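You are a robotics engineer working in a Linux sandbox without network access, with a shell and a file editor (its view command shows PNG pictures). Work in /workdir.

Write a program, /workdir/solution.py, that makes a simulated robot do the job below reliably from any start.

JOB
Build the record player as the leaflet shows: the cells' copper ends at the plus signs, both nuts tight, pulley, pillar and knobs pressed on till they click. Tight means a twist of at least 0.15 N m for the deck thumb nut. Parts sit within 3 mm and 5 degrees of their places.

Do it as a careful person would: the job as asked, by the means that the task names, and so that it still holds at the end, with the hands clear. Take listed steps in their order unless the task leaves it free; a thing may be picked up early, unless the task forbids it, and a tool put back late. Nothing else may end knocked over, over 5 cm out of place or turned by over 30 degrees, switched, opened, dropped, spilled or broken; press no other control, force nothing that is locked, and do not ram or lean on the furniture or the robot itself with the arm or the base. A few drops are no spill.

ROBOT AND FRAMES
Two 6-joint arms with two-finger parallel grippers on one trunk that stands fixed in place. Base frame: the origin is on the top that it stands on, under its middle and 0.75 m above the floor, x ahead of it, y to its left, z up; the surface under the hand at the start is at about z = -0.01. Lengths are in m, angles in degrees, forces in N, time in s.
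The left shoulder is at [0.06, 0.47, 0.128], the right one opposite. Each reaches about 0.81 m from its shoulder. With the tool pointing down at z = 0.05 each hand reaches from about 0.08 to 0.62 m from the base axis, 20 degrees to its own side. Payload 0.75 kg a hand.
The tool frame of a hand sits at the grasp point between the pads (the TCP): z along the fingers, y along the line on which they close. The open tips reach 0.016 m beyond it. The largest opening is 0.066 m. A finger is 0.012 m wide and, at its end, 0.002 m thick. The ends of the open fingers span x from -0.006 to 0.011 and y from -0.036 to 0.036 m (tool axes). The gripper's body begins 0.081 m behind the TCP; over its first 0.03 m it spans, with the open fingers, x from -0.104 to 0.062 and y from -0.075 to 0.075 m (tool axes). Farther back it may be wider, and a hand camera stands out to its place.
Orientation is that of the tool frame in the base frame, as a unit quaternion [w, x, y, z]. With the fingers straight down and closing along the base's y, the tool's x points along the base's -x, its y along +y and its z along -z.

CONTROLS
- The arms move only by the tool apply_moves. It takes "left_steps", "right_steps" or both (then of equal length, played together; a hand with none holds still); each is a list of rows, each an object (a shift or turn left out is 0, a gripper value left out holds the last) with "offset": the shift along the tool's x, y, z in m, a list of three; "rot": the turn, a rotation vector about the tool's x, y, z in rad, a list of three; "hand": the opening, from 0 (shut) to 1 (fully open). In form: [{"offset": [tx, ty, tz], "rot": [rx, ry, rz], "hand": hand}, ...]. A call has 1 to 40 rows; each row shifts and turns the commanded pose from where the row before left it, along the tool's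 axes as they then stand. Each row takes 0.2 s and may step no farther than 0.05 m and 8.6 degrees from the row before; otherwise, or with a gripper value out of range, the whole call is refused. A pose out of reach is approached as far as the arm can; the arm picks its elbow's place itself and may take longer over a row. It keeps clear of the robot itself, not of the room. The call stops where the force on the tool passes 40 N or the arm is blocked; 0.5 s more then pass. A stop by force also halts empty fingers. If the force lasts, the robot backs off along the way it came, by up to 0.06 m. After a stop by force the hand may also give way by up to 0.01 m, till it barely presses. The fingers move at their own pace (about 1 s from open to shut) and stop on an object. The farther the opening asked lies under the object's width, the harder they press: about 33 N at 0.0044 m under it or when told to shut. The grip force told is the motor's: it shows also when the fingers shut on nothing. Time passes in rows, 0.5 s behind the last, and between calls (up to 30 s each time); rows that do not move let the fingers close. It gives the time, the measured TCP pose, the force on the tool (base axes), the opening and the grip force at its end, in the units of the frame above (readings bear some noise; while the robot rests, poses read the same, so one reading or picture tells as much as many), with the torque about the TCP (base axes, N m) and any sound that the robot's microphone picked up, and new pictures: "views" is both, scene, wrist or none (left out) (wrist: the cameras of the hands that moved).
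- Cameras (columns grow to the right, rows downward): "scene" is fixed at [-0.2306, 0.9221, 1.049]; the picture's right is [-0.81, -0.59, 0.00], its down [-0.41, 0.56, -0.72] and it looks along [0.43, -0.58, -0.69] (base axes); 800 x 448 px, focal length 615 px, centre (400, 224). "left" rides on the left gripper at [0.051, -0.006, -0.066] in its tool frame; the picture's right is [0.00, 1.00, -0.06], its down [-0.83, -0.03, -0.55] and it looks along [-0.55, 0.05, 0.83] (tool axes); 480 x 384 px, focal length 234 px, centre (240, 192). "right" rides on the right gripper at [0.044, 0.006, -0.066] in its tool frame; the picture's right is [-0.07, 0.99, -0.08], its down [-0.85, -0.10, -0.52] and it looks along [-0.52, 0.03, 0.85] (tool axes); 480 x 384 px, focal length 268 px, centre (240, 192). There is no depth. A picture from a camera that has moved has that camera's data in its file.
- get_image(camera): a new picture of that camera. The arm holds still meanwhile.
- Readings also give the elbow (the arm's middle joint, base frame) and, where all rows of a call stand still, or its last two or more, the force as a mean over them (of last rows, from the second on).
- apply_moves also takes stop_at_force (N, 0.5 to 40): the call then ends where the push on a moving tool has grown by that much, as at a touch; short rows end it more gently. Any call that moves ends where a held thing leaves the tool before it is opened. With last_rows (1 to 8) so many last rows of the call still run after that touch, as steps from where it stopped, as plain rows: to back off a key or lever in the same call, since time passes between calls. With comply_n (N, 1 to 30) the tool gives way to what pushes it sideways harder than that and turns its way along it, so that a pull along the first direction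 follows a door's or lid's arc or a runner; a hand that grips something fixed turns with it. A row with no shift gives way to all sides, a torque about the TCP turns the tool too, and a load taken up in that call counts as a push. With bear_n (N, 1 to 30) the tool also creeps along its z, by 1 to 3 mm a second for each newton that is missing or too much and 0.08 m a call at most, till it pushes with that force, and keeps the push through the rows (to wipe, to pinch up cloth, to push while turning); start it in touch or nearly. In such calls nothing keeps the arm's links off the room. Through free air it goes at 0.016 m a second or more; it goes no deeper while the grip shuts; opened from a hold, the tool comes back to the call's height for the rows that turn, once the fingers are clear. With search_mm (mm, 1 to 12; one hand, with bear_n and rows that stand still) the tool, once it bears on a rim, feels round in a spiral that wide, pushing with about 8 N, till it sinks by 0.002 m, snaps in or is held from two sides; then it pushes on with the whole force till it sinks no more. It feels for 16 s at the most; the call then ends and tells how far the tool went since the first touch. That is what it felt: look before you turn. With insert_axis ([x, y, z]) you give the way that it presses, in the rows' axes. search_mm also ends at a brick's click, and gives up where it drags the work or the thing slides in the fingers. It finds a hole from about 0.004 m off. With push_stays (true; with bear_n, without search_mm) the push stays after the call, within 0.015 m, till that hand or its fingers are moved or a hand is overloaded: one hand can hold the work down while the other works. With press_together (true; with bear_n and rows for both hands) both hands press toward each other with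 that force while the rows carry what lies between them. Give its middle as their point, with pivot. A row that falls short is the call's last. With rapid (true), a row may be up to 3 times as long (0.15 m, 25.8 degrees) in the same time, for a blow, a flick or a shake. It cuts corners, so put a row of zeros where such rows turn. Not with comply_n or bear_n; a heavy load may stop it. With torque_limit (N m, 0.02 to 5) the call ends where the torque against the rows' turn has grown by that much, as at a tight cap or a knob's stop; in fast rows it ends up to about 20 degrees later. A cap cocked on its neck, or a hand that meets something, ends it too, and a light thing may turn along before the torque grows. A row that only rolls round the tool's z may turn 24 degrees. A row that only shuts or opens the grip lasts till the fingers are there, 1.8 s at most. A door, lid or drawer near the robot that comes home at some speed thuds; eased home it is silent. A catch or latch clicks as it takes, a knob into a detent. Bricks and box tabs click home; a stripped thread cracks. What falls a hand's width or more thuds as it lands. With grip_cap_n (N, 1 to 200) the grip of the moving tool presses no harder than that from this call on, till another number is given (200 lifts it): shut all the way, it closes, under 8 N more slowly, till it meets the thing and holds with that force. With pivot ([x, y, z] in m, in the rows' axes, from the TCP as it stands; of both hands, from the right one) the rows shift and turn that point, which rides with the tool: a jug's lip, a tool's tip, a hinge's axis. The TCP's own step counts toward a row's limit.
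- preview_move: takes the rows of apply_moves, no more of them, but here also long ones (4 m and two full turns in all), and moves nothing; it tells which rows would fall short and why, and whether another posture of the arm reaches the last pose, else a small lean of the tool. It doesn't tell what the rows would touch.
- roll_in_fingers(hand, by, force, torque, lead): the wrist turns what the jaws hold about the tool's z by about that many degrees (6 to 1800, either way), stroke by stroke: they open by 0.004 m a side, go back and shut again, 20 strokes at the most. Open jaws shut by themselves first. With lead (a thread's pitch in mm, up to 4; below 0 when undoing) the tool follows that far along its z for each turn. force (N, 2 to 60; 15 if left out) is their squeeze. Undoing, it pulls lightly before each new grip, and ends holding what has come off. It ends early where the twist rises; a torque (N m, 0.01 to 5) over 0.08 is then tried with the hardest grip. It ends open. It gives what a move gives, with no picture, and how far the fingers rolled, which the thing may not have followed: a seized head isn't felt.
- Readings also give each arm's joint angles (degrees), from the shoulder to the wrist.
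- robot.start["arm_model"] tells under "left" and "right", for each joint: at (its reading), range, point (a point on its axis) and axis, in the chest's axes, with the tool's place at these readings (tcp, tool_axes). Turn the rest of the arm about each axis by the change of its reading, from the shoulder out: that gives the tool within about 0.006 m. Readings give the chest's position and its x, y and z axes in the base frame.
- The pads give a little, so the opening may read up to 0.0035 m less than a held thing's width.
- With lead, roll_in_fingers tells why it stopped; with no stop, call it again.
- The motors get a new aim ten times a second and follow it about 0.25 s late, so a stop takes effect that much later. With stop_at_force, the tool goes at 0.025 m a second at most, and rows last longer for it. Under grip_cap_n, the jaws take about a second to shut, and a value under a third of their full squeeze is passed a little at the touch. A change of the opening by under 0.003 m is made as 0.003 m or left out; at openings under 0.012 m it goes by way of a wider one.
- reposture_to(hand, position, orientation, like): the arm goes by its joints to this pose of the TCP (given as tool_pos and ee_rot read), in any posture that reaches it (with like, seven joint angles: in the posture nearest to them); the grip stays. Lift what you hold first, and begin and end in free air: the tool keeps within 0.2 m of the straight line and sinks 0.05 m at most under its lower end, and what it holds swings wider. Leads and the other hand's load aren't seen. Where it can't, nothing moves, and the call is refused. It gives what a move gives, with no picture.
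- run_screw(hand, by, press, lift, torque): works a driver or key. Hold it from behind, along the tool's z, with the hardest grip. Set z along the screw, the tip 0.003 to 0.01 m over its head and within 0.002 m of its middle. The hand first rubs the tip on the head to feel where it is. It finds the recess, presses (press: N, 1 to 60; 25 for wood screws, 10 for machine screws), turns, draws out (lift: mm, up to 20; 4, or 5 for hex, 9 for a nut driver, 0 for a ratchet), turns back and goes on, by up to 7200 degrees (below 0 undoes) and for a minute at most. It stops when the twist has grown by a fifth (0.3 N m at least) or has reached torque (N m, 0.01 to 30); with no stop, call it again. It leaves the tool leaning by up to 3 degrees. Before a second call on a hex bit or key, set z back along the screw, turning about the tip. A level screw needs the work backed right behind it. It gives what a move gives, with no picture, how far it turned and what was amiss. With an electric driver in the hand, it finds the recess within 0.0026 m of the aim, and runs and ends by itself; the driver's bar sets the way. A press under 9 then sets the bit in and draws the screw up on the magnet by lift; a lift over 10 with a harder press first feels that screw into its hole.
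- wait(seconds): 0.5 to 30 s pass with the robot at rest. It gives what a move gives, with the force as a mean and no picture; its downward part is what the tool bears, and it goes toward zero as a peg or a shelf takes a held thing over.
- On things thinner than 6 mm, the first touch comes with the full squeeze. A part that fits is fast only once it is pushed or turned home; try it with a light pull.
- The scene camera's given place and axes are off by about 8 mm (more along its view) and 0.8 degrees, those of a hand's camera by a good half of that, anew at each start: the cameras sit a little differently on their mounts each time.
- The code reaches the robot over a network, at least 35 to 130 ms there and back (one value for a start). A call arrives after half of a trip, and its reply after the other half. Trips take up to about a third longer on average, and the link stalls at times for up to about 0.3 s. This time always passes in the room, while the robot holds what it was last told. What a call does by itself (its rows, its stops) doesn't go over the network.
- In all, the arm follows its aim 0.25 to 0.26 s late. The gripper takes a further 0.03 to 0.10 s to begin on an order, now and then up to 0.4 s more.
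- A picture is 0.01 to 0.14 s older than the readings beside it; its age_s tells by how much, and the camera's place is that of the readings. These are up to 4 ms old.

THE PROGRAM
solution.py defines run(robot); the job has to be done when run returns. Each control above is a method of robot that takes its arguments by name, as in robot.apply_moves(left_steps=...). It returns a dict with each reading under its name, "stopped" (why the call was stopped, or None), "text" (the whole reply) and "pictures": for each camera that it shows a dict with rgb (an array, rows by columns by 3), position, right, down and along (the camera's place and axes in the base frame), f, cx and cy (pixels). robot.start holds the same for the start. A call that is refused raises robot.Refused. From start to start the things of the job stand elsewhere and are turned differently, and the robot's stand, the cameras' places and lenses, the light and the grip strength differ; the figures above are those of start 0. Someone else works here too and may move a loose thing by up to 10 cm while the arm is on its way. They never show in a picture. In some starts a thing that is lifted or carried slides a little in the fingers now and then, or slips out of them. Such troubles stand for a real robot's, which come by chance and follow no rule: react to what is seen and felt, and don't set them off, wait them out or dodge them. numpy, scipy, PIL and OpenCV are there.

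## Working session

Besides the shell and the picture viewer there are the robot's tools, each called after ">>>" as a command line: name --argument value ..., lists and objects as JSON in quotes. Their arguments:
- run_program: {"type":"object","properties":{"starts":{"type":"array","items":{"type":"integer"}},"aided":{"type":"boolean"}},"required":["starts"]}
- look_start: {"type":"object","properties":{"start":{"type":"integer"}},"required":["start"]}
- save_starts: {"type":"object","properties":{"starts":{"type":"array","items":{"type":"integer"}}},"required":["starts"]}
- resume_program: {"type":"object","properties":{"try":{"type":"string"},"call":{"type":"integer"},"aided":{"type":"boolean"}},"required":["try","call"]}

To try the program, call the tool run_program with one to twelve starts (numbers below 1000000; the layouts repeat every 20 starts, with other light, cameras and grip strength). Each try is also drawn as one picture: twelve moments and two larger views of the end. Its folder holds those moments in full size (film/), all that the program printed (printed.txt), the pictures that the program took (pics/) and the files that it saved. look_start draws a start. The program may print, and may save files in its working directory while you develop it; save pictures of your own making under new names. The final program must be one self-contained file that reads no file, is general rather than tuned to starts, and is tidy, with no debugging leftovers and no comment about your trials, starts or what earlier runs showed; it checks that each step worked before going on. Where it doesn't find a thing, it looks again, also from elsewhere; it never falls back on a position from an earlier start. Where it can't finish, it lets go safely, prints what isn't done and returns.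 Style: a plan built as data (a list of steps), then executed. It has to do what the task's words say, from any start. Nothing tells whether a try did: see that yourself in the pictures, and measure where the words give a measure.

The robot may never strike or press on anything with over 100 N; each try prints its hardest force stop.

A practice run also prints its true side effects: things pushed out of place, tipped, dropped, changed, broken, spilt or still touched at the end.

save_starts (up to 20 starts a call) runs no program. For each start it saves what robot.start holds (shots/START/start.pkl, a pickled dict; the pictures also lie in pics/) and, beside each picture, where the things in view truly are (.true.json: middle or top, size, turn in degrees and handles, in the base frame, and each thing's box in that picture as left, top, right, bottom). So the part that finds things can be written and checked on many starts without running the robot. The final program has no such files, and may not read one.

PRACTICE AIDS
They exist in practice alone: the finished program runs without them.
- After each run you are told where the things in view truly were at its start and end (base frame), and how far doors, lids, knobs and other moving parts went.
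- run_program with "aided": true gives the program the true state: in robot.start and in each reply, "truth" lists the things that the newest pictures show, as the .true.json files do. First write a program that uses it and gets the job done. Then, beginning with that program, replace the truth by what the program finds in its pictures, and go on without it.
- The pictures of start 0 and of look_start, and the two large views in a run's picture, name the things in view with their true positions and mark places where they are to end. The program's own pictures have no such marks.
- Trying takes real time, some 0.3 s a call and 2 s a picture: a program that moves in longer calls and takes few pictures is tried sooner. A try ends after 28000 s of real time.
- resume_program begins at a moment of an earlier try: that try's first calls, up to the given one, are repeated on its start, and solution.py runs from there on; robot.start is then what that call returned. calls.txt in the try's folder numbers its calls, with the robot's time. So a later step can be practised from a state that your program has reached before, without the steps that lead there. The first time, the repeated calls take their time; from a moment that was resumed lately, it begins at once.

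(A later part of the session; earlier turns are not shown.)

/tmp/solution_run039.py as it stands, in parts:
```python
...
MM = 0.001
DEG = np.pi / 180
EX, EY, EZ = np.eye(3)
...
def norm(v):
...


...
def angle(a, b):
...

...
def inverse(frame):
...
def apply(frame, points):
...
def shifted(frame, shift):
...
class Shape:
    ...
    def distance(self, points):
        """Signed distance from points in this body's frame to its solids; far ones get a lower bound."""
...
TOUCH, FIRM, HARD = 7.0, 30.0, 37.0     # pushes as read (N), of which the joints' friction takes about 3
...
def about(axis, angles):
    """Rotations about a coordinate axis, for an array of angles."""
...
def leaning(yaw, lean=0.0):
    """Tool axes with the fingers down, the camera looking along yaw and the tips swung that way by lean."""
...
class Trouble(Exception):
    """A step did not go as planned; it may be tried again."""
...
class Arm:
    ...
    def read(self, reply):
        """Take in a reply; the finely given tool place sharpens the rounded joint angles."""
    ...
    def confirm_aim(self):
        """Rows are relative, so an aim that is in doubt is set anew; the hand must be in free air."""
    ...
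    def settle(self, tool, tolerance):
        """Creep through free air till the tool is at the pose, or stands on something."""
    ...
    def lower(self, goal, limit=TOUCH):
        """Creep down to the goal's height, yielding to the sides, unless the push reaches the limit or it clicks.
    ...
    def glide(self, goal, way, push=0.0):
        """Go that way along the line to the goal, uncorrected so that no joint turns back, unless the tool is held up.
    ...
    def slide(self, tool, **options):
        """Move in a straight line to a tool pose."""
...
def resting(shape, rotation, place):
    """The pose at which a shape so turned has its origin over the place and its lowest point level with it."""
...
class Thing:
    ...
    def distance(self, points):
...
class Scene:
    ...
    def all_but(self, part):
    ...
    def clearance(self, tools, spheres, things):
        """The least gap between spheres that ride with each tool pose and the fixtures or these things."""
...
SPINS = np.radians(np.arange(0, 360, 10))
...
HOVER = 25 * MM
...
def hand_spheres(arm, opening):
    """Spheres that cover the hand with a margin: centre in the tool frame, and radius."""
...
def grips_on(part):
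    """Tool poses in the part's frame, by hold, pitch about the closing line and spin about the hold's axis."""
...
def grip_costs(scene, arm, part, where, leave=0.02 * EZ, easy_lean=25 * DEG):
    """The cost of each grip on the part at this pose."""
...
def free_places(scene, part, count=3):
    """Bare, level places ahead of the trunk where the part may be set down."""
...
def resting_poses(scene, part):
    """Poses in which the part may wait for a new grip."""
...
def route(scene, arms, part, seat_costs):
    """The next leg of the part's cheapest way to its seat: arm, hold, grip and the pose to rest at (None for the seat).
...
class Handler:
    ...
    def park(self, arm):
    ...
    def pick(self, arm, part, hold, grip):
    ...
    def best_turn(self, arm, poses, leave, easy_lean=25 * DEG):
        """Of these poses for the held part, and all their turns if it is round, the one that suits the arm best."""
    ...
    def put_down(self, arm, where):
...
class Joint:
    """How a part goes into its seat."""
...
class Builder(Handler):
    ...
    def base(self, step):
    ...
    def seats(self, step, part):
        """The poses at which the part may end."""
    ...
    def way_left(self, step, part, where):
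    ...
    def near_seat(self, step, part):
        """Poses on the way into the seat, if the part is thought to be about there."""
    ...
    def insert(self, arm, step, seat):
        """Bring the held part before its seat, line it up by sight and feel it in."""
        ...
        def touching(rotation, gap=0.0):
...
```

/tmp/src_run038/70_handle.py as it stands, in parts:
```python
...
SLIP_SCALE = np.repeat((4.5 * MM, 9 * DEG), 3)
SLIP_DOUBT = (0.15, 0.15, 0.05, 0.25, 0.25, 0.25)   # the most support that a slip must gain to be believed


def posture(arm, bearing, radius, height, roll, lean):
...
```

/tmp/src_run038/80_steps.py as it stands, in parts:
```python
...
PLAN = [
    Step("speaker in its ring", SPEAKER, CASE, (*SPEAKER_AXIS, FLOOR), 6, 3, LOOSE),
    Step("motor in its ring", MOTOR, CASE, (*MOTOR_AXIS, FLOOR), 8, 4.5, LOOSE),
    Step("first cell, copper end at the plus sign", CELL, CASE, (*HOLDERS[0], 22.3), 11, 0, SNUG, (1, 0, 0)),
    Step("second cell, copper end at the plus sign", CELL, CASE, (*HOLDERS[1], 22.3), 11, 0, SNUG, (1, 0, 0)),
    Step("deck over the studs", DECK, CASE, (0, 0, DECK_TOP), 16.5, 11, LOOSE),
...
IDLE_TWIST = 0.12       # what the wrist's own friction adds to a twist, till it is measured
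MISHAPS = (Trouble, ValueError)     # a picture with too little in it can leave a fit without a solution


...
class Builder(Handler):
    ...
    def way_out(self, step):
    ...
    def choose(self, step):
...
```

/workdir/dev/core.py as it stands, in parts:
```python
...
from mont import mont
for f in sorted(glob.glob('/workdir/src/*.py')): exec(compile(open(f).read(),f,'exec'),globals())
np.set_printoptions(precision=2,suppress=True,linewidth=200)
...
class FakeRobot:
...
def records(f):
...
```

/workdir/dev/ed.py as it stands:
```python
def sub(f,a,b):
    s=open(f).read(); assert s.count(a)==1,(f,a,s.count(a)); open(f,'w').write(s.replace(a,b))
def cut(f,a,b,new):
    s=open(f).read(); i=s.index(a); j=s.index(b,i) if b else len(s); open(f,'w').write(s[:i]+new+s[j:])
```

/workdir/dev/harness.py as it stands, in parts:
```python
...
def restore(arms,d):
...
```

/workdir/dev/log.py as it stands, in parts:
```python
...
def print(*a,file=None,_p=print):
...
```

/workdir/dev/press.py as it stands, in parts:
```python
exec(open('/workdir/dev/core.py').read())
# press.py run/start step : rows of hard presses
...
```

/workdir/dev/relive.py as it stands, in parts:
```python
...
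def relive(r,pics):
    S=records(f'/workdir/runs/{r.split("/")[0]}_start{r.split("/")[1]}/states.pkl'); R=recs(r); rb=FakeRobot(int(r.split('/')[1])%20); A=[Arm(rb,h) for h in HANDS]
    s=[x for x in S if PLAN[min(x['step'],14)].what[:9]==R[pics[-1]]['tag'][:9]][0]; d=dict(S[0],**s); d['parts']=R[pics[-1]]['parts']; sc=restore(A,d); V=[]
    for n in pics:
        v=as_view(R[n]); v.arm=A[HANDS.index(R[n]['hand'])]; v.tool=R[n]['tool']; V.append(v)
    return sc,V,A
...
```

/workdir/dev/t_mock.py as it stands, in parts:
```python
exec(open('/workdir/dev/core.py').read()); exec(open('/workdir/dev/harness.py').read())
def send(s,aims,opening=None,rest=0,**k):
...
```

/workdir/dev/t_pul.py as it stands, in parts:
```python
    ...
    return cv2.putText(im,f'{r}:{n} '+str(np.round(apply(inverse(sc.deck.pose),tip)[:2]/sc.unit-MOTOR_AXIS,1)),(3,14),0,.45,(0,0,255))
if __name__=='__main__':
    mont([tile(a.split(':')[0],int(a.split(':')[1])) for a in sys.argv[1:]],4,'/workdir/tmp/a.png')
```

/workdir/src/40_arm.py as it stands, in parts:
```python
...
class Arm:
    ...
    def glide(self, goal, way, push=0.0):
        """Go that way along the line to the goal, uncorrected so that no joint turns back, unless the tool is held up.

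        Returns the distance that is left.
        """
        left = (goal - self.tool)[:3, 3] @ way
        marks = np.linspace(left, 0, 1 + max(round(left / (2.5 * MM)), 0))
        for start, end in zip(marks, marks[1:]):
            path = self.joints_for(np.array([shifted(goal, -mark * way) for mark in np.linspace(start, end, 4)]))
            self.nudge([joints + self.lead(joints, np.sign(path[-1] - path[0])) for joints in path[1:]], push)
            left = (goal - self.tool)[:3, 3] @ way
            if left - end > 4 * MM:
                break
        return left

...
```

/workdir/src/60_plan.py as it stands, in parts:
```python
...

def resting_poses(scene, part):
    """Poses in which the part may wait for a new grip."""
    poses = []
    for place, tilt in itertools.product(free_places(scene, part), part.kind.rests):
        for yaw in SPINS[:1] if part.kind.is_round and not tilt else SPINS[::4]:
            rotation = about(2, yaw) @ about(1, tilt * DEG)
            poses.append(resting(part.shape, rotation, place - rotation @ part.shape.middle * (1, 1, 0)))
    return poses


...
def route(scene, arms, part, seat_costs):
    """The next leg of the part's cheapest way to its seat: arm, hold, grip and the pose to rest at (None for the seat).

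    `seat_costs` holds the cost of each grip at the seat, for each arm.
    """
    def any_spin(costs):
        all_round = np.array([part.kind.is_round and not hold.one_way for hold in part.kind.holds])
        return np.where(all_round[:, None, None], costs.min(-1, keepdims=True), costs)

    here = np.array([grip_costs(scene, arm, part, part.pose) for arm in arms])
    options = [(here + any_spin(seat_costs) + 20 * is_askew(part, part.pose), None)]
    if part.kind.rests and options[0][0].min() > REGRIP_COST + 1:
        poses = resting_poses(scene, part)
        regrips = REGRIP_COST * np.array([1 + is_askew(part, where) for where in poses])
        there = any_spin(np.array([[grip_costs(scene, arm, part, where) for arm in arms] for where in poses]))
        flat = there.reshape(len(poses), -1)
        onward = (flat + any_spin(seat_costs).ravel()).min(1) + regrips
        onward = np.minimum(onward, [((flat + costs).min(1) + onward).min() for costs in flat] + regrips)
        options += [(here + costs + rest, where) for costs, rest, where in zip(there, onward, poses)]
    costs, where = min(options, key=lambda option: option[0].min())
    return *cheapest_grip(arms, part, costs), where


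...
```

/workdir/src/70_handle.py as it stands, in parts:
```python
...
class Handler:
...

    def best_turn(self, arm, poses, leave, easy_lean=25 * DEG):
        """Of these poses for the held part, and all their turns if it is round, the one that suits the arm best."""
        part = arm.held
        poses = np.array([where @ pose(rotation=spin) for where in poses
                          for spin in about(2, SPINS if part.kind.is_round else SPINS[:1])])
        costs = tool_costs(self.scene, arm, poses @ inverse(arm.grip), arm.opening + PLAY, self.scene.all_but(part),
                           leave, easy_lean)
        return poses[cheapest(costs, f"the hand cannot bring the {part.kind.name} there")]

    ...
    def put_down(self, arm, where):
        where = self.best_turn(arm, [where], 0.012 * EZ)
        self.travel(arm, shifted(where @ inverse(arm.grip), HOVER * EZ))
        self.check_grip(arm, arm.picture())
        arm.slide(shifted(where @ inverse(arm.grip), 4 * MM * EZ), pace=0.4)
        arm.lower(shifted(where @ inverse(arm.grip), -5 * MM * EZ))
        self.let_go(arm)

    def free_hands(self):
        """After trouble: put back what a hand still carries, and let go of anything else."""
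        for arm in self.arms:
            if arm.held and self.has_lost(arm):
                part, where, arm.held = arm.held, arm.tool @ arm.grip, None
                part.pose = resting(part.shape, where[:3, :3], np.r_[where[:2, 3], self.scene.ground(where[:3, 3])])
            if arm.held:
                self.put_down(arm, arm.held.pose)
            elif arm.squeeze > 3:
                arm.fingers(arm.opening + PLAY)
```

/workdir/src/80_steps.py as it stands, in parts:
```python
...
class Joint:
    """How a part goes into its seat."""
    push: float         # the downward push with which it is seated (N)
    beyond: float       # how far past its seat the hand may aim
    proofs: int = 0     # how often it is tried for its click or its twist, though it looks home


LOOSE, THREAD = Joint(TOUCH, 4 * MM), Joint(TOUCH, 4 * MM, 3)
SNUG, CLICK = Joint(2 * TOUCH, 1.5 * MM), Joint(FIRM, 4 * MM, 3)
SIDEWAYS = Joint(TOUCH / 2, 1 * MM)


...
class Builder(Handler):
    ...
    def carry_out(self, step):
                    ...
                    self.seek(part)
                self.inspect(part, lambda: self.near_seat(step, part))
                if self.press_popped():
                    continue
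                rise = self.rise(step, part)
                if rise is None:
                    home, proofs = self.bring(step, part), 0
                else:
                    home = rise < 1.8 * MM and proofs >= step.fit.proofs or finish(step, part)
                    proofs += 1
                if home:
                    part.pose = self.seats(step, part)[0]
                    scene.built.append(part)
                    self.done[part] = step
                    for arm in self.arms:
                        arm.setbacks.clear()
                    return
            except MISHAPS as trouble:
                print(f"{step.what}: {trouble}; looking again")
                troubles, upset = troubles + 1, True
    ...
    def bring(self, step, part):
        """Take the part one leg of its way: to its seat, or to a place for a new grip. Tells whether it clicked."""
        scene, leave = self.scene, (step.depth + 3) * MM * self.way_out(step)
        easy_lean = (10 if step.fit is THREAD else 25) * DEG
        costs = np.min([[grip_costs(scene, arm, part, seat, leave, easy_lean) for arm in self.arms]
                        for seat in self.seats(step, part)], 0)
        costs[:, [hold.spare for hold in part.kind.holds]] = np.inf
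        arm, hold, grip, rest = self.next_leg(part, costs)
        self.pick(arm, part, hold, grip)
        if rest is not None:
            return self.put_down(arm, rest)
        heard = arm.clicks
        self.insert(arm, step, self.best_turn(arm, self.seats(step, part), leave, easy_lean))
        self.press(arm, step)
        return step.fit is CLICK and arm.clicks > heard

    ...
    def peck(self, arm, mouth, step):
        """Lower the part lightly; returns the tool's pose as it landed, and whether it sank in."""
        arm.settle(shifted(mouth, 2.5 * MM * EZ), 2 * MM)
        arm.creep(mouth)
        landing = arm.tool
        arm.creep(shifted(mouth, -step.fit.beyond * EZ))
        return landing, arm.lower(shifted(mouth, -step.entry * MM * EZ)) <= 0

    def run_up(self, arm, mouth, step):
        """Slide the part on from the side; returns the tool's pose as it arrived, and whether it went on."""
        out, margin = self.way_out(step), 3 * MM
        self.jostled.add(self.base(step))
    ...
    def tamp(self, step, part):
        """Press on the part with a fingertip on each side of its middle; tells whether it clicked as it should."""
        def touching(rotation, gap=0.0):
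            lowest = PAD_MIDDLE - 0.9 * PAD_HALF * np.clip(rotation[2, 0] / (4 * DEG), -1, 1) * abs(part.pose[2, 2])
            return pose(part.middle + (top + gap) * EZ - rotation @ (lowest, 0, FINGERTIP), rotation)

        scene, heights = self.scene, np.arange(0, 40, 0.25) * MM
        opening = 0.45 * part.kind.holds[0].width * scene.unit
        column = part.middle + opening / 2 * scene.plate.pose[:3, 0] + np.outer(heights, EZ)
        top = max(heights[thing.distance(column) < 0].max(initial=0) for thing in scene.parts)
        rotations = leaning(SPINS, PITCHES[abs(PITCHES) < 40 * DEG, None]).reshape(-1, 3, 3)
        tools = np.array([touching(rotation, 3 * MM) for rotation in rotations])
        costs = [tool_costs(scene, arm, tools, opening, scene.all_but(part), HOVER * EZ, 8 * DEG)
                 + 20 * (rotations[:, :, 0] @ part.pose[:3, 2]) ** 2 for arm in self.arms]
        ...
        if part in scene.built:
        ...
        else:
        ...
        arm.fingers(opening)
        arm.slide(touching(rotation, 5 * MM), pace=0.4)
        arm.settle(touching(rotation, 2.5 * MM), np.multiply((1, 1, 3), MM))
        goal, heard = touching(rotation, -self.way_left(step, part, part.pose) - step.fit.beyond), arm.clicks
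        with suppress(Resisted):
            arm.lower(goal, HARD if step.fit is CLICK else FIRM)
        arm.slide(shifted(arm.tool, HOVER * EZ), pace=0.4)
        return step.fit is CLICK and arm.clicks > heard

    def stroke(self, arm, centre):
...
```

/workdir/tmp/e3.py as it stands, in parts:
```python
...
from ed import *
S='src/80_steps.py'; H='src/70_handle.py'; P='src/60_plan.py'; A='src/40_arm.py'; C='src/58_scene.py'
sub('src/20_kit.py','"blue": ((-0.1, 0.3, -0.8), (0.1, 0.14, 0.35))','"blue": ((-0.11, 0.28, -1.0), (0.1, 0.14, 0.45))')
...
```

```bash
cd /workdir && cat > /tmp/e1.py <<'E'
import sys; sys.path.insert(0,'/workdir/dev')
from ed import *
A,P,H,S=('/workdir/src/'+n+'.py' for n in ('40_arm','60_plan','70_handle','80_steps'))
sub(A,'''            left = (goal - self.tool)[:3, 3] @ way
            if left - end > 4 * MM:
''','''            before, left = left, (goal - self.tool)[:3, 3] @ way
            if left - end > (4 if push or before - left > 0.5 * MM else 2) * MM:
''')
sub(P,'''def resting_poses(scene, part):
    """Poses in which the part may wait for a new grip."""
    poses = []
    for place, tilt in itertools.product(free_places(scene, part), part.kind.rests):
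        for yaw in SPINS[:1] if part.kind.is_round and not tilt else SPINS[::4]:
            rotation = about(2, yaw) @ about(1, tilt * DEG)
            poses.append(resting(part.shape, rotation, place - rotation @ part.shape.middle * (1, 1, 0)))
    return poses
''','''def resting_poses(scene, part, rotations):
    """Poses in which the part, so turned, may wait for a new grip."""
    return [resting(part.shape, rotation, place - rotation @ part.shape.middle * (1, 1, 0))
            for place, rotation in itertools.product(free_places(scene, part), rotations)]


def is_covered(scene, part):
    """Whether another part is in the way of lifting this one."""
    points = apply(part.pose, part.shape.edges[:, :3]) + np.arange(0, 20, 4)[:, None, None] * MM * EZ
    gaps = np.array([other.distance(points) for other in scene.all_but(part)])
    return ((gaps[:, 0] > 2 * MM) & (gaps.min(1) < -MM)).any()


def pinches_others(scene, arm, part):
    """Which grips on the part would take hold of a neighbour too."""
    tools = part.pose @ grips_on(part)
    gaps = [scene.clearance(some.reshape(-1, 4, 4), hand_spheres(arm, hold.width * scene.unit - 3 * MM),
                            scene.all_but(part)).min(1) for some, hold in zip(tools, part.kind.holds)]
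    return np.reshape(gaps, tools.shape[:3]) < -2 * MM
''')
sub(P,'''    options = [(here + any_spin''','''    if is_covered(scene, part):
        here += [15 * pinches_others(scene, arm, part) for arm in arms]
    options = [(here + any_spin''')
sub(P,'''        poses = resting_poses(scene, part)
''','''        poses = resting_poses(scene, part, [about(2, yaw) @ about(1, tilt * DEG) for tilt in part.kind.rests
                                            for yaw in (SPINS[:1] if part.kind.is_round and not tilt else SPINS[::4])])
''')
sub(H,'''    def free_hands(self):
        """After trouble: put back what a hand still carries, and let go of anything else."""
''','''    def refuge(self, arm):
        """Where to leave the held part: where it lay or, if that will not do, at a free place as it is held."""
        with suppress(Trouble):
            if not is_covered(self.scene, arm.held):
                return self.best_turn(arm, [arm.held.pose])
        return self.best_turn(arm, resting_poses(self.scene, arm.held, leaning(SPINS[::4]) @ arm.grip[:3, :3]))

    def free_hands(self):
        """After trouble: set down what a hand still carries, and let go of anything else."""
''')
sub(H,'self.put_down(arm, arm.held.pose)','self.put_down(arm, self.refuge(arm))')
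sub(H,'def best_turn(self, arm, poses, leave, easy_lean','def best_turn(self, arm, poses, leave=0.012 * EZ, easy_lean')
sub(H,'self.best_turn(arm, [where], 0.012 * EZ)','self.best_turn(arm, [where])')
sub(S,'''    proofs: int = 0     # how often it is tried for its click or its twist, though it looks home


LOOSE, THREAD = Joint(TOUCH, 4 * MM), Joint(TOUCH, 4 * MM, 3)
SNUG, CLICK = Joint(2 * TOUCH, 1.5 * MM), Joint(FIRM, 4 * MM, 3)
SIDEWAYS = Joint(TOUCH / 2, 1 * MM)
''','''    lean: float         # from which on a lean of the hand is a hindrance
    proofs: int = 0     # how often it is tried for its click or its twist, though it looks home


LOOSE = Joint(TOUCH, 4 * MM, 25 * DEG)
SNUG = Joint(2 * TOUCH, 1.5 * MM, 25 * DEG)
CLICK = Joint(FIRM, 4 * MM, 25 * DEG, proofs=3)
THREAD = Joint(TOUCH, 4 * MM, 10 * DEG, proofs=3)
SIDEWAYS = Joint(TOUCH / 2, 1 * MM, 14 * DEG)
''')
sub(S,'''                else:
                    home = rise < 1.8 * MM and proofs >= step.fit.proofs or finish(step, part)
                    proofs += 1
''','''                elif rise >= 1.8 * MM or proofs < step.fit.proofs:
                    home, proofs = finish(step, part), proofs + 1
                else:
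                    home = True
                    if step.fit.proofs:
                        print(f"The {part.kind.name} looks home, but was not heard or felt to be fast.")
''')
sub(S,'''        easy_lean = (10 if step.fit is THREAD else 25) * DEG
        costs = np.min([[grip_costs(scene, arm, part, seat, leave, easy_lean) for''','''        costs = np.min([[grip_costs(scene, arm, part, seat, leave, step.fit.lean) for''')
sub(S,'''        self.pick(arm, part, hold, grip)
        if rest is not None:
''','''        self.pick(arm, part, hold, grip)
        if step.fit is SIDEWAYS and self.near_seat(step, part):
            self.jostled.add(self.base(step))
            arm.slide(shifted(arm.tool, leave + 2 * MM * EZ), pace=0.2)
        if rest is not None:
''')
sub(S,'self.seats(step, part), leave, easy_lean))','self.seats(step, part), leave, step.fit.lean))')
sub(S,'''        landing = arm.tool
        return landing, arm.glide(shifted(mouth, -(step.entry * MM + margin) * out), -out) < margin
''','''        landing = arm.tool
        left = arm.glide(shifted(mouth, -(step.entry * MM + margin) * out), -out)
        if arm.pops:
            arm.slide(shifted(mouth, 7 * MM * out), pace=0.2)
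            raise Trouble("something has popped loose")
        return landing, left < margin
''')
sub(S,'''        arm.slide(touching(rotation, 5 * MM), pace=0.4)
        arm.settle(touching(rotation, 2.5 * MM), np.multiply((1, 1, 3), MM))
        goal, heard = touching(rotation, -self.way_left(step, part, part.pose) - step.fit.beyond), arm.clicks
        with suppress(Resisted):
            arm.lower(goal, HARD if step.fit is CLICK else FIRM)
        arm.slide(shifted(arm.tool, HOVER * EZ), pace=0.4)
        return step.fit is CLICK and arm.clicks > heard
''','''        return self.bear_down(arm, touching(rotation), self.way_left(step, part, part.pose), step.fit)

    def bear_down(self, arm, touch, depth, fit):
        """Push down from this tool pose, each time allowing for how the fingertips slid; tells whether it clicked."""
        goal, heard, drift = shifted(touch, -(depth + fit.beyond) * EZ), arm.clicks, np.zeros(3)
        for _ in range(max(fit.proofs, 1)):
            arm.slide(shifted(touch, 5 * MM * EZ - drift), pace=0.4)
            arm.settle(shifted(touch, 2.5 * MM * EZ - drift), np.multiply((1, 1, 3), MM))
            with suppress(Resisted):
                arm.lower(goal, HARD if fit is CLICK else FIRM)
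            drift[:2] = np.clip(drift[:2] + 0.7 * (arm.tool - goal)[:2, 3], -2.5 * MM, 2.5 * MM)
            arm.slide(shifted(arm.tool, HOVER * EZ), pace=0.4, rest=1)
            if fit is CLICK and arm.clicks > heard:
                return True
            arm.confirm_aim()
        arm.setbacks.append(arm.joints)
        return False
''')
E
python3 /tmp/e1.py && awk 'length>120{print FILENAME": "FNR}' src/*.py; time python3 dev/t_mock.py 4
```

```text
speaker in its ring 1; motor in its ring 1; first cell, copper end at the plus sign 1; second cell, copper end at the plus sign 1; deck over the studs 1; first nut tight 2; pillar pressed in 1; pulley pressed on 1; first knob pressed on 1; second knob pressed on 2; idler on its pin 1; platter on its boss 1; tone arm on the pillar and in its rest 1; counterweight on the tone arm 1; 
real	0m17.690s
user	0m17.501s
sys	0m0.288s
```

```bash
cd /workdir && python3 - <<'E'
import sys; sys.path.insert(0,'/workdir/dev')
from ed import *
sub('/workdir/src/80_steps.py','''    with suppress(Trouble):
        builder.free_hands()
    for arm in builder.arms:
        with suppress(Trouble):
            builder.park(arm)''','''    for arm in 2 * builder.arms:
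        with suppress(*MISHAPS):
            builder.free_hands()
            builder.park(arm)''')
E
cat > dev/t_weight.py <<'E'
exec(open('/workdir/dev/core.py').read()); exec(open('/workdir/dev/harness.py').read())
def load(d,k):
    S=records(d+'/states.pkl'); b=Builder(FakeRobot(int(d.split('start')[1])%20))
    b.scene=restore(b.arms,dict(S[0],**[x for x in S if x['step']==k][0])); return b
def legs(b,step,part):
    sc=b.scene; leave=(step.depth+3)*MM*b.way_out(step); out=[]
    costs=np.min([[grip_costs(sc,a,part,seat,leave,step.fit.lean) for a in b.arms] for seat in b.seats(step,part)],0)
    costs[:,[h.spare for h in part.kind.holds]]=np.inf
    for _ in range(5):
        arm,hold,grip,rest=route(sc,b.arms,part,costs); L=lambda T:'%.0f'%(angle((T@grip)[:3,2],-EZ)/DEG)
        arm.held,arm.hold,arm.grip,arm.opening=part,hold,inverse(grip),hold.width*sc.unit-2*MM
        ref=b.refuge(arm); tag='cov ' if is_covered(sc,part) else ''
        tag+='elsewhere ' if norm((ref-part.pose)[:3,3])>.01 else ''
        to=b.best_turn(arm,[rest]) if rest is not None else b.best_turn(arm,b.seats(step,part),leave,step.fit.lean)
        out.append(f'{tag}{arm.name[0]}{part.kind.holds.index(hold)} {L(part.pose)}>{L(to)}'+(' seat' if rest is None else ' rest%.0f'%(angle(rest[:3,2],EZ)/DEG))); arm.held=None
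        if rest is None: break
        part.pose=to
    return ', '.join(out)
if __name__=='__main__':
  for d in sorted(glob.glob('/workdir/runs/03[78]_start*'),key=lambda d:int(d.split('start')[1])%20):
    if '118' in d: continue
    b=load(d,14); step=PLAN[14]; part=b.choose(step); print(d[-3:],legs(b,step,part),end=' || ')
    part.pose=shifted(b.seats(step,part)[0],-16.3*b.scene.unit*EZ)
    try: print(legs(b,step,part))
    except Trouble as e: print(e)
E
time python3 dev/t_weight.py
```

```text
Traceback (most recent call last):
  File "/workdir/src/40_arm.py", line 121, in call
    reply = getattr(self.robot, control)(**arguments)
            ~~~~~~~^^^^^^^^^^^^^^^^^^^^^
AttributeError: 'FakeRobot' object has no attribute 'reposture_to'

During handling of the above exception, another exception occurred:

Traceback (most recent call last):
  File "/workdir/dev/t_weight.py", line 22, in <module>
    b=load(d,14); step=PLAN[14]; part=b.choose(step); print(d[-3:],legs(b,step,part),end=' || ')
  File "/workdir/dev/t_weight.py", line 3, in load
    S=records(d+'/states.pkl'); b=Builder(FakeRobot(int(d.split('start')[1])%20))
                                  ~~~~~~~^^^^^^^^^^^^^^^^^^^^^^^^^^^^^^^^^^^^^^^^
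  File "/workdir/src/80_steps.py", line 68, in __init__
    super().__init__(robot)
    ~~~~~~~~~~~~~~~~^^^^^^^
  File "/workdir/src/70_handle.py", line 30, in __init__
    arm.confirm_aim()
    ~~~~~~~~~~~~~~~^^
  File "/workdir/src/40_arm.py", line 210, in confirm_aim
    self.read(self.call("reposture_to", hand=self.name, position=self.command[:3, 3].tolist(),
              ~~~~~~~~~^^^^^^^^^^^^^^^^^^^^^^^^^^^^^^^^^^^^^^^^^^^^^^^^^^^^^^^^^^^^^^^^^^^^^^^
  File "/workdir/src/40_arm.py", line 122, in call
    except self.robot.Refused as refusal:
           ^^^^^^^^^^^^^^^^^^
AttributeError: 'FakeRobot' object has no attribute 'Refused'

real	0m0.340s
user	0m0.499s
sys	0m0.041s
```

```bash
cd /workdir && sed -i '1a Arm.confirm_aim=lambda s:0' dev/t_weight.py && time python3 dev/t_weight.py
```

```text
100 l0 0>0 rest90, r0 21>24 seat || cov elsewhere r0 18>25 seat
101 l0 0>0 rest90, r0 0>1 seat || cov elsewhere r0 1>1 seat
102 r0 8>14 seat || cov elsewhere r0 15>15 seat
103 l0 45>45 rest90, r0 14>15 seat || cov elsewhere r0 15>15 seat
104 r0 4>11 seat || cov elsewhere r0 15>15 seat
105 r0 8>14 seat || cov elsewhere r0 15>15 seat
106 r0 8>9 seat || cov elsewhere r0 15>15 seat
107 r0 21>24 seat || cov elsewhere r0 22>24 seat
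109 r0 0>1 seat || cov elsewhere r0 1>1 seat
110 r0 8>14 seat || cov elsewhere r0 15>18 seat
111 l0 11>4 rest90, r0 4>11 seat || cov elsewhere r0 11>11 seat
112 r0 8>9 seat || cov elsewhere r0 9>9 seat
113 r0 8>9 seat || cov elsewhere r0 9>9 seat
114 r0 8>7 seat || cov elsewhere r0 3>3 seat
115 r0 8>14 seat || cov elsewhere r0 15>15 seat
116 r0 4>5 seat || cov elsewhere r0 1>1 seat
117 r0 14>15 seat || cov elsewhere r0 15>15 seat
138 l1 0>0 rest90, l0 0>1 seat || cov elsewhere l0 3>3 seat
119 l0 0>0 rest90, r0 8>14 seat || cov elsewhere r0 14>14 seat
real	2m51.857s
user	4m11.087s
sys	0m0.684s
```

```bash
cd /workdir && python3 - <<'E'
import sys; sys.path.insert(0,'/workdir/dev')
from ed import *
S='/workdir/src/80_steps.py'
sub(S,'''    for arm in 2 * builder.arms:
        with suppress(*MISHAPS):
            builder.free_hands()
            builder.park(arm)''','''    builder.stand_clear()''')
H='/workdir/src/70_handle.py'
s=open(H).read().rstrip('\n')+'''

    def stand_clear(self):
        """Leave both hands empty and away from the work."""
        for _, arm in itertools.product(range(2), self.arms):
            with suppress(*MISHAPS):
                self.free_hands()
                self.park(arm)
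'''
open(H,'w').write(s)
sub(S,'''MISHAPS = (Trouble, ValueError)     # a picture with too little in it can leave a fit without a solution
''','')
sub(H,'''that a slip must gain to be believed
''','''that a slip must gain to be believed
MISHAPS = (Trouble, ValueError)     # a picture with too little in it can leave a fit without a solution
''')
E
python3 dev/t_mock.py 4 && bash dev/build.sh dev/harness.py dev/log.py full.py && python3 -c "import ast;ast.parse(open('solution.py').read())"
```

```text
speaker in its ring 1; motor in its ring 1; first cell, copper end at the plus sign 1; second cell, copper end at the plus sign 1; deck over the studs 1; first nut tight 2; pillar pressed in 1; pulley pressed on 2; first knob pressed on 1; second knob pressed on 2; idler on its pin 1; platter on its boss 1; tone arm on the pillar and in its rest 1; counterweight on the tone arm 1; 
```

>>> run_program --starts '[163,140,147,146,183,131,139,158,108,137]'

```text
start 163: the program ran to its end; ended at 1792 s after 1145 calls; force stops 0; side effects: none; picture: runs/041_start163/film.png
truly, at the start (base frame, m): record player case middle [0.391, 0.032, 0.037], turned -81.0 degrees; turntable motor middle [0.188, -0.149, 0.032], turned -92.0 degrees; small loudspeaker middle [0.095, -0.253, 0.008], turned -69.0 degrees; baby cell middle [0.101, 0.108, 0.007], turned -62.0 degrees; baby cell middle [0.206, 0.056, 0.019], turned 88.0 degrees; deck plate middle [0.35, 0.303, 0.03], turned -174.0 degrees; idler wheel middle [0.268, -0.205, 0.011], turned -92.0 degrees; turntable platter middle [0.388, -0.246, 0.018], turned 123.0 degrees; tone arm middle [0.248, 0.026, 0.015], turned 178.0 degrees; counterweight middle [0.137, 0.107, 0.002], turned -116.0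 degrees; deck thumb nut middle [0.328, -0.37, 0.012], turned 92.0 degrees; deck thumb nut middle [0.448, -0.35, 0.012], turned -161.0 degrees; motor pulley middle [0.265, -0.143, 0.012], turned -92.0 degrees; tone arm pillar middle [0.265, -0.272, 0.029], turned 108.0 degrees; push-on control cap middle [0.197, -0.336, 0.014], turned -74.0 degrees; push-on control cap middle [0.279, -0.359, 0.014], turned -123.0 degrees
truly, at the end (base frame, m): record player case middle [0.389, 0.033, 0.037], turned -82.0 degrees; turntable motor middle [0.46, -0.015, 0.041], turned -135.0 degrees; deck plate middle [0.39, 0.033, 0.067], turned -82.0 degrees; idler wheel middle [0.457, 0.007, 0.065], turned -14.0 degrees; turntable platter middle [0.39, 0.067, 0.072], turned -18.0 degrees; tone arm middle [0.418, -0.067, 0.079], turned -81.0 degrees; counterweight middle [0.478, -0.058, 0.079], turned -81.0 degrees; deck thumb nut middle [0.327, -0.093, 0.061], turned 169.0 degrees; deck thumb nut middle [0.45, 0.16, 0.061], turned -121.0 degrees; motor pulley middle [0.46, -0.015, 0.065], turned -110.0 degrees; tone arm pillar middle [0.456, -0.062, 0.066], turned 96.0 degrees; push-on control cap middle [0.319, -0.011, 0.066], turned 14.0 degrees; push-on control cap middle [0.324, -0.049, 0.066], turned -165.0 degrees

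start 140: the program ran to its end; ended at 2483 s after 1545 calls; force stops 0; side effects: none; picture: runs/041_start140/film.png
truly, at the start (base frame, m): record player case middle [0.435, 0.076, 0.033], turned -90.0 degrees; turntable motor middle [0.237, -0.114, 0.028], turned -93.0 degrees; small loudspeaker middle [0.2, -0.255, 0.016], turned -124.0 degrees; baby cell middle [0.301, 0.166, 0.014], turned -93.0 degrees; baby cell middle [0.259, 0.093, 0.014], turned 87.0 degrees; deck plate middle [0.397, 0.37, 0.026], turned 167.0 degrees; idler wheel middle [0.316, -0.173, 0.007], turned -93.0 degrees; turntable platter middle [0.448, -0.184, 0.014], turned 166.0 degrees; counterweight middle [0.222, 0.283, 0.01], turned 93.0 degrees; deck thumb nut middle [0.404, -0.327, 0.008], turned 165.0 degrees; deck thumb nut middle [0.462, -0.323, 0.008], turned 124.0 degrees; motor pulley middle [0.315, -0.109, 0.008], turned -93.0 degrees; tone arm pillar middle [0.335, -0.225, 0.013], turned -171.0 degrees; push-on control cap middle [0.246, -0.331, 0.01], turned -50.0 degrees; push-on control cap middle [0.342, -0.356, -0.002], turned -175.0 degrees; grey project board middle [0.374, 0.071, 0.002], turned -93.0 degrees
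truly, at the end (base frame, m): record player case middle [0.433, 0.079, 0.033], turned -88.0 degrees; deck plate middle [0.434, 0.078, 0.063], turned -88.0 degrees; idler wheel middle [0.499, 0.043, 0.061], turned -86.0 degrees; turntable platter middle [0.438, 0.112, 0.068], turned 68.0 degrees; tone arm middle [0.451, -0.026, 0.076], turned -88.0 degrees; counterweight middle [0.512, -0.024, 0.075], turned -88.0 degrees; deck thumb nut middle [0.357, -0.042, 0.057], turned 80.0 degrees; deck thumb nut middle [0.509, 0.199, 0.057], turned -50.0 degrees; motor pulley middle [0.498, 0.021, 0.061], turned -78.0 degrees; tone arm pillar middle [0.49, -0.025, 0.062], turned 68.0 degrees; push-on control cap middle [0.357, 0.041, 0.062], turned -97.0 degrees; push-on control cap middle [0.358, 0.002, 0.062], turned 158.0 degrees

start 147: the program ran to its end; ended at 1940 s after 1242 calls; force stops 0; side effects: none; picture: runs/041_start147/film.png
truly, at the start (base frame, m): record player case middle [0.43, 0.057, 0.033], turned -79.0 degrees; turntable motor middle [0.283, -0.175, 0.028], turned -83.0 degrees; small loudspeaker middle [0.222, -0.38, 0.005], turned 105.0 degrees; baby cell middle [0.17, 0.164, 0.004], turned 2.0 degrees; baby cell middle [0.163, 0.042, 0.004], turned -7.0 degrees; deck plate middle [0.361, 0.298, 0.027], turned -175.0 degrees; idler wheel middle [0.368, -0.216, 0.008], turned -83.0 degrees; turntable platter middle [0.511, -0.194, 0.015], turned 12.0 degrees; tone arm middle [0.313, 0.003, 0.012], turned -173.0 degrees; counterweight middle [0.21, 0.111, 0.012], turned 143.0 degrees; deck thumb nut middle [0.484, -0.326, 0.009], turned 111.0 degrees; deck thumb nut middle [0.482, -0.442, -0.002], turned -113.0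 degrees; motor pulley middle [0.356, -0.156, 0.009], turned -83.0 degrees; tone arm pillar middle [0.375, -0.252, 0.022], turned 153.0 degrees; push-on control cap middle [0.26, -0.279, 0.011], turned -142.0 degrees; push-on control cap middle [0.419, -0.354, 0.011], turned -95.0 degrees
truly, at the end (base frame, m): record player case middle [0.426, 0.059, 0.033], turned -78.0 degrees; deck plate middle [0.426, 0.059, 0.062], turned -78.0 degrees; idler wheel middle [0.494, 0.038, 0.06], turned 131.0 degrees; turntable platter middle [0.424, 0.092, 0.067], turned 138.0 degrees; tone arm middle [0.461, -0.036, 0.074], turned -78.0 degrees; counterweight middle [0.52, -0.024, 0.074], turned 102.0 degrees; deck thumb nut middle [0.376, -0.068, 0.056], turned -123.0 degrees; deck thumb nut middle [0.477, 0.186, 0.056], turned 63.0 degrees; motor pulley middle [0.499, 0.016, 0.06], turned -150.0 degrees; tone arm pillar middle [0.498, -0.028, 0.061], turned 128.0 degrees; push-on control cap middle [0.361, 0.01, 0.061], turned -157.0 degrees; push-on control cap middle [0.369, -0.026, 0.061], turned -62.0 degrees

start 146: the program ran to its end; ended at 1924 s after 1154 calls; force stops 0; side effects: none; picture: runs/041_start146/film.png
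truly, at the start (base frame, m): record player case middle [0.426, -0.029, 0.041], turned -80.0 degrees; turntable motor middle [0.286, -0.246, 0.036], turned -80.0 degrees; small loudspeaker middle [0.23, -0.406, 0.013], turned -66.0 degrees; baby cell middle [0.104, 0.151, 0.012], turned 49.0 degrees; baby cell middle [0.211, -0.055, 0.023], turned -70.0 degrees; deck plate middle [0.322, 0.242, 0.035], turned -167.0 degrees; idler wheel middle [0.374, -0.283, 0.016], turned -80.0 degrees; turntable platter middle [0.51, -0.26, 0.023], turned 49.0 degrees; tone arm middle [0.306, -0.065, 0.02], turned -170.0 degrees; counterweight middle [0.166, -0.079, 0.008], turned -30.0 degrees; deck thumb nut middle [0.433, -0.41, 0.017], turned 99.0 degrees; deck thumb nut middle [0.618, -0.376, 0.011], turned 142.0 degrees; motor pulley middle [0.358, -0.223, 0.017], turned -80.0 degrees; tone arm pillar middle [0.386, -0.348, 0.033], turned -80.0 degrees; push-on control cap middle [0.311, -0.473, 0.007], turned -39.0 degrees; push-on control cap middle [0.569, -0.376, 0.019], turned 148.0 degrees
truly, at the end (base frame, m): record player case middle [0.423, -0.027, 0.041], turned -79.0 degrees; deck plate middle [0.422, -0.026, 0.071], turned -79.0 degrees; idler wheel middle [0.49, -0.05, 0.069], turned -90.0 degrees; turntable platter middle [0.421, 0.007, 0.076], turned 70.0 degrees; tone arm middle [0.454, -0.124, 0.083], turned -80.0 degrees; counterweight middle [0.513, -0.113, 0.082], turned -80.0 degrees; deck thumb nut middle [0.368, -0.154, 0.065], turned 46.0 degrees; deck thumb nut middle [0.478, 0.1, 0.065], turned -75.0 degrees; tone arm pillar middle [0.492, -0.117, 0.07], turned -109.0 degrees; push-on control cap middle [0.361, -0.111, 0.07], turned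 111.0 degrees; push-on control cap middle [0.354, -0.074, 0.07], turned -129.0 degrees

start 183: the program ran to its end; ended at 2094 s after 1244 calls; force stops 0; side effects: none; picture: runs/041_start183/film.png
truly, at the start (base frame, m): record player case middle [0.391, 0.032, 0.037], turned -81.0 degrees; turntable motor middle [0.188, -0.149, 0.032], turned -92.0 degrees; small loudspeaker middle [0.095, -0.253, 0.008], turned -69.0 degrees; baby cell middle [0.101, 0.108, 0.007], turned -62.0 degrees; baby cell middle [0.206, 0.056, 0.019], turned 88.0 degrees; deck plate middle [0.35, 0.303, 0.03], turned -174.0 degrees; idler wheel middle [0.268, -0.205, 0.011], turned -92.0 degrees; turntable platter middle [0.388, -0.246, 0.018], turned 123.0 degrees; tone arm middle [0.248, 0.025, 0.015], turned 178.0 degrees; counterweight middle [0.137, 0.107, 0.002], turned -116.0 degrees; deck thumb nut middle [0.328, -0.37, 0.012], turned 92.0 degrees; deck thumb nut middle [0.448, -0.35, 0.012], turned -161.0 degrees; motor pulley middle [0.265, -0.143, 0.012], turned -92.0 degrees; tone arm pillar middle [0.265, -0.272, 0.029], turned 108.0 degrees; push-on control cap middle [0.197, -0.336, 0.014], turned -74.0 degrees; push-on control cap middle [0.279, -0.359, 0.014], turned -123.0 degrees
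truly, at the end (base frame, m): record player case middle [0.39, 0.034, 0.037], turned -81.0 degrees; deck plate middle [0.39, 0.033, 0.067], turned -81.0 degrees; idler wheel middle [0.458, 0.008, 0.065], turned -24.0 degrees; turntable platter middle [0.39, 0.067, 0.072], turned 123.0 degrees; tone arm middle [0.42, -0.066, 0.079], turned -82.0 degrees; counterweight middle [0.48, -0.058, 0.079], turned 99.0 degrees; deck thumb nut middle [0.33, -0.094, 0.061], turned 171.0 degrees; deck thumb nut middle [0.45, 0.161, 0.061], turned 1.0 degrees; motor pulley middle [0.461, -0.015, 0.065], turned -110.0 degrees; tone arm pillar middle [0.458, -0.061, 0.066], turned 96.0 degrees; push-on control cap middle [0.32, -0.013, 0.066], turned 15.0 degrees; push-on control cap middle [0.326, -0.051, 0.066], turned -114.0 degrees

start 131: the program ran to its end; ended at 2115 s after 1412 calls; force stops 0; side effects: none; picture: runs/041_start131/film.png
truly, at the start (base frame, m): record player case middle [0.41, 0.043, 0.034], turned -96.0 degrees; turntable motor middle [0.2, -0.139, 0.029], turned -98.0 degrees; small loudspeaker middle [0.125, -0.217, 0.006], turned -109.0 degrees; baby cell middle [0.147, 0.124, 0.004], turned 138.0 degrees; baby cell middle [0.148, 0.075, 0.004], turned 61.0 degrees; deck plate middle [0.396, 0.318, 0.028], turned 172.0 degrees; idler wheel middle [0.267, -0.225, 0.008], turned -104.0 degrees; turntable platter middle [0.398, -0.208, 0.016], turned -75.0 degrees; tone arm middle [0.278, 0.033, 0.012], turned 172.0 degrees; counterweight middle [0.291, 0.149, 0.012], turned 17.0 degrees; deck thumb nut middle [0.314, -0.397, -0.002], turned -51.0 degrees; motor pulley middle [0.279, -0.14, 0.009], turned -98.0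 degrees; tone arm pillar middle [0.293, -0.263, 0.023], turned 153.0 degrees; push-on control cap middle [0.149, -0.353, 0.011], turned 36.0 degrees; push-on control cap middle [0.273, -0.338, 0.011], turned 100.0 degrees; grey project board middle [0.352, 0.038, 0.003], turned -98.0 degrees
truly, at the end (base frame, m): record player case middle [0.41, 0.044, 0.034], turned -96.0 degrees; deck plate middle [0.41, 0.044, 0.065], turned -95.0 degrees; idler wheel middle [0.471, 0.001, 0.063], turned 102.0 degrees; turntable platter middle [0.418, 0.078, 0.07], turned -150.0 degrees; tone arm middle [0.414, -0.062, 0.078], turned -96.0 degrees; counterweight middle [0.476, -0.069, 0.077], turned -96.0 degrees; deck thumb nut middle [0.501, 0.155, 0.059], turned 31.0 degrees; deck thumb nut middle [0.318, -0.067, 0.059], turned -162.0 degrees; motor pulley middle [0.468, -0.022, 0.063], turned -146.0 degrees; tone arm pillar middle [0.454, -0.066, 0.064], turned 131.0 degrees; push-on control cap middle [0.325, -0.023, 0.064], turned -49.0 degrees; push-on control cap middle [0.329, 0.016, 0.064], turned 126.0 degrees

start 139: the program ran to its end; ended at 2158 s after 1361 calls; force stops 0; side effects: none; picture: runs/041_start139/film.png
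truly, at the start (base frame, m): record player case middle [0.437, 0.02, 0.037], turned -96.0 degrees; turntable motor middle [0.245, -0.171, 0.032], turned -88.0 degrees; small loudspeaker middle [0.176, -0.363, 0.008], turned -62.0 degrees; baby cell middle [0.156, 0.102, 0.007], turned 103.0 degrees; baby cell middle [0.202, 0.031, 0.018], turned -91.0 degrees; deck plate middle [0.362, 0.317, 0.03], turned -178.0 degrees; idler wheel middle [0.499, -0.356, 0.011], turned -124.0 degrees; turntable platter middle [0.473, -0.226, 0.018], turned 74.0 degrees; tone arm middle [0.293, 0.013, 0.015], turned -178.0 degrees; counterweight middle [0.293, 0.144, 0.015], turned 82.0 degrees; deck thumb nut middle [0.36, -0.373, 0.012], turned 36.0 degrees; deck thumb nut middle [0.532, -0.363, 0.012], turned 38.0 degrees; motor pulley middle [0.324, -0.158, 0.012], turned -88.0 degrees; tone arm pillar middle [0.345, -0.263, 0.018], turned 83.0 degrees; push-on control cap middle [0.302, -0.427, 0.002], turned 146.0 degrees; push-on control cap middle [0.501, -0.404, 0.002], turned 144.0 degrees
truly, at the end (base frame, m): record player case middle [0.437, 0.022, 0.037], turned -96.0 degrees; turntable motor middle [0.495, -0.045, 0.042], turned -123.0 degrees; deck plate middle [0.436, 0.023, 0.068], turned -96.0 degrees; idler wheel middle [0.497, -0.021, 0.066], turned 110.0 degrees; turntable platter middle [0.445, 0.057, 0.073], turned -60.0 degrees; tone arm middle [0.44, -0.085, 0.081], turned -97.0 degrees; counterweight middle [0.503, -0.092, 0.08], turned -97.0 degrees; deck thumb nut middle [0.344, -0.089, 0.062], turned 73.0 degrees; deck thumb nut middle [0.53, 0.133, 0.062], turned 157.0 degrees; motor pulley middle [0.495, -0.045, 0.066], turned -132.0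 degrees; tone arm pillar middle [0.479, -0.089, 0.067], turned -53.0 degrees; push-on control cap middle [0.35, -0.044, 0.067], turned 76.0 degrees; push-on control cap middle [0.354, -0.004, 0.067], turned 89.0 degrees

start 158: the program ran to its end; ended at 2497 s after 1361 calls; force stops 0; side effects: none; picture: runs/041_start158/film.png
truly, at the start (base frame, m): record player case middle [0.461, -0.015, 0.038], turned 103.0 degrees; turntable motor middle [0.279, -0.212, 0.033], turned -84.0 degrees; small loudspeaker middle [0.294, -0.457, 0.013], turned -11.0 degrees; baby cell middle [0.256, 0.132, 0.019], turned -91.0 degrees; baby cell middle [0.188, -0.004, 0.014], turned 14.0 degrees; deck plate middle [0.358, 0.284, 0.031], turned -174.0 degrees; idler wheel middle [0.387, -0.224, 0.012], turned 67.0 degrees; turntable platter middle [0.507, -0.253, 0.019], turned 26.0 degrees; tone arm middle [0.313, -0.024, 0.016], turned -174.0 degrees; counterweight middle [0.179, 0.126, 0.004], turned 175.0 degrees; deck thumb nut middle [0.421, -0.358, 0.013], turned -26.0 degrees; deck thumb nut middle [0.51, -0.374, 0.013], turned 22.0 degrees; motor pulley middle [0.356, -0.193, 0.013], turned -84.0 degrees; tone arm pillar middle [0.369, -0.3, 0.026], turned 152.0 degrees; push-on control cap middle [0.217, -0.372, 0.003], turned 136.0 degrees; push-on control cap middle [0.473, -0.432, 0.005], turned -54.0 degrees
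truly, at the end (base frame, m): record player case middle [0.46, -0.014, 0.038], turned 103.0 degrees; turntable motor middle [0.383, 0.029, 0.043], turned -139.0 degrees; deck plate middle [0.46, -0.013, 0.069], turned 104.0 degrees; idler wheel middle [0.388, 0.007, 0.067], turned 81.0 degrees; turntable platter middle [0.463, -0.048, 0.074], turned 50.0 degrees; tone arm middle [0.42, 0.087, 0.082], turned 105.0 degrees; counterweight middle [0.36, 0.071, 0.081], turned 103.0 degrees; deck thumb nut middle [0.51, 0.122, 0.063], turned -36.0 degrees; motor pulley middle [0.383, 0.029, 0.067], turned -78.0 degrees; tone arm pillar middle [0.382, 0.077, 0.068], turned 137.0 degrees; push-on control cap middle [0.519, 0.078, 0.068], turned -170.0 degrees; push-on control cap middle [0.528, 0.04, 0.068], turned 148.0 degrees

start 108: the program ran to its end; ended at 1846 s after 1110 calls; force stops 0; side effects: none; picture: runs/041_start108/film.png
truly, at the start (base frame, m): record player case middle [0.406, -0.044, 0.04], turned -83.0 degrees; turntable motor middle [0.246, -0.261, 0.035], turned -83.0 degrees; small loudspeaker middle [0.274, -0.505, 0.011], turned 89.0 degrees; baby cell middle [0.173, 0.073, 0.021], turned -133.0 degrees; baby cell middle [0.212, -0.003, 0.022], turned 48.0 degrees; deck plate middle [0.326, 0.221, 0.033], turned -170.0 degrees; idler wheel middle [0.349, -0.286, 0.014], turned -60.0 degrees; turntable platter middle [0.479, -0.316, 0.021], turned -54.0 degrees; tone arm middle [0.277, -0.074, 0.018], turned -173.0 degrees; counterweight middle [0.134, -0.045, 0.006], turned 1.0 degrees; deck thumb nut middle [0.406, -0.446, 0.015], turned 30.0 degrees; deck thumb nut middle [0.373, -0.399, 0.015], turned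 91.0 degrees; motor pulley middle [0.323, -0.242, 0.015], turned -83.0 degrees; tone arm pillar middle [0.343, -0.374, 0.032], turned -160.0 degrees; push-on control cap middle [0.489, -0.437, 0.017], turned -171.0 degrees; push-on control cap middle [0.288, -0.417, 0.017], turned 53.0 degrees
truly, at the end (base frame, m): record player case middle [0.403, -0.042, 0.04], turned -82.0 degrees; turntable motor middle [0.476, -0.093, 0.045], turned -75.0 degrees; deck plate middle [0.403, -0.041, 0.071], turned -82.0 degrees; idler wheel middle [0.472, -0.068, 0.069], turned 168.0 degrees; turntable platter middle [0.403, -0.006, 0.076], turned -25.0 degrees; tone arm middle [0.432, -0.144, 0.084], turned -83.0 degrees; counterweight middle [0.494, -0.136, 0.083], turned -83.0 degrees; deck thumb nut middle [0.466, 0.088, 0.065], turned 60.0 degrees; deck thumb nut middle [0.34, -0.172, 0.065], turned 65.0 degrees; motor pulley middle [0.476, -0.093, 0.069], turned -45.0 degrees; tone arm pillar middle [0.471, -0.139, 0.07], turned -141.0 degrees; push-on control cap middle [0.335, -0.126, 0.07], turned -83.0 degrees; push-on control cap middle [0.33, -0.087, 0.07], turned 101.0 degrees

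start 137: the program ran to its end; ended at 1821 s after 1048 calls; force stops 0; side effects: none; picture: runs/041_start137/film.png
truly, at the start (base frame, m): record player case middle [0.417, -0.015, 0.039], turned -84.0 degrees; turntable motor middle [0.255, -0.23, 0.034], turned -84.0 degrees; small loudspeaker middle [0.329, -0.41, 0.022], turned 97.0 degrees; baby cell middle [0.178, 0.06, 0.021], turned -171.0 degrees; baby cell middle [0.17, -0.052, 0.016], turned 179.0 degrees; deck plate middle [0.334, 0.262, 0.033], turned -174.0 degrees; idler wheel middle [0.344, -0.275, 0.013], turned -84.0 degrees; turntable platter middle [0.472, -0.244, 0.02], turned 9.0 degrees; tone arm middle [0.289, -0.044, 0.017], turned -174.0 degrees; counterweight middle [0.127, -0.006, 0.005], turned 67.0 degrees; deck thumb nut middle [0.404, -0.424, 0.014], turned 104.0 degrees; deck thumb nut middle [0.45, -0.426, 0.014], turned -155.0 degrees; motor pulley middle [0.332, -0.212, 0.014], turned -84.0 degrees; tone arm pillar middle [0.324, -0.343, 0.028], turned -127.0 degrees; push-on control cap middle [0.17, -0.345, 0.004], turned -48.0 degrees; push-on control cap middle [0.555, -0.376, 0.016], turned -10.0 degrees
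truly, at the end (base frame, m): record player case middle [0.416, -0.015, 0.039], turned -84.0 degrees; deck plate middle [0.416, -0.014, 0.07], turned -84.0 degrees; idler wheel middle [0.484, -0.044, 0.068], turned -97.0 degrees; turntable platter middle [0.417, 0.021, 0.075], turned 36.0 degrees; tone arm middle [0.442, -0.118, 0.082], turned -83.0 degrees; counterweight middle [0.503, -0.111, 0.082], turned -83.0 degrees; deck thumb nut middle [0.35, -0.143, 0.064], turned 33.0 degrees; deck thumb nut middle [0.483, 0.113, 0.064], turned -110.0 degrees; motor pulley middle [0.487, -0.068, 0.068], turned -65.0 degrees; tone arm pillar middle [0.481, -0.114, 0.069], turned -109.0 degrees; push-on control cap middle [0.341, -0.058, 0.069], turned -19.0 degrees; push-on control cap middle [0.346, -0.097, 0.069], turned 76.0 degrees
```

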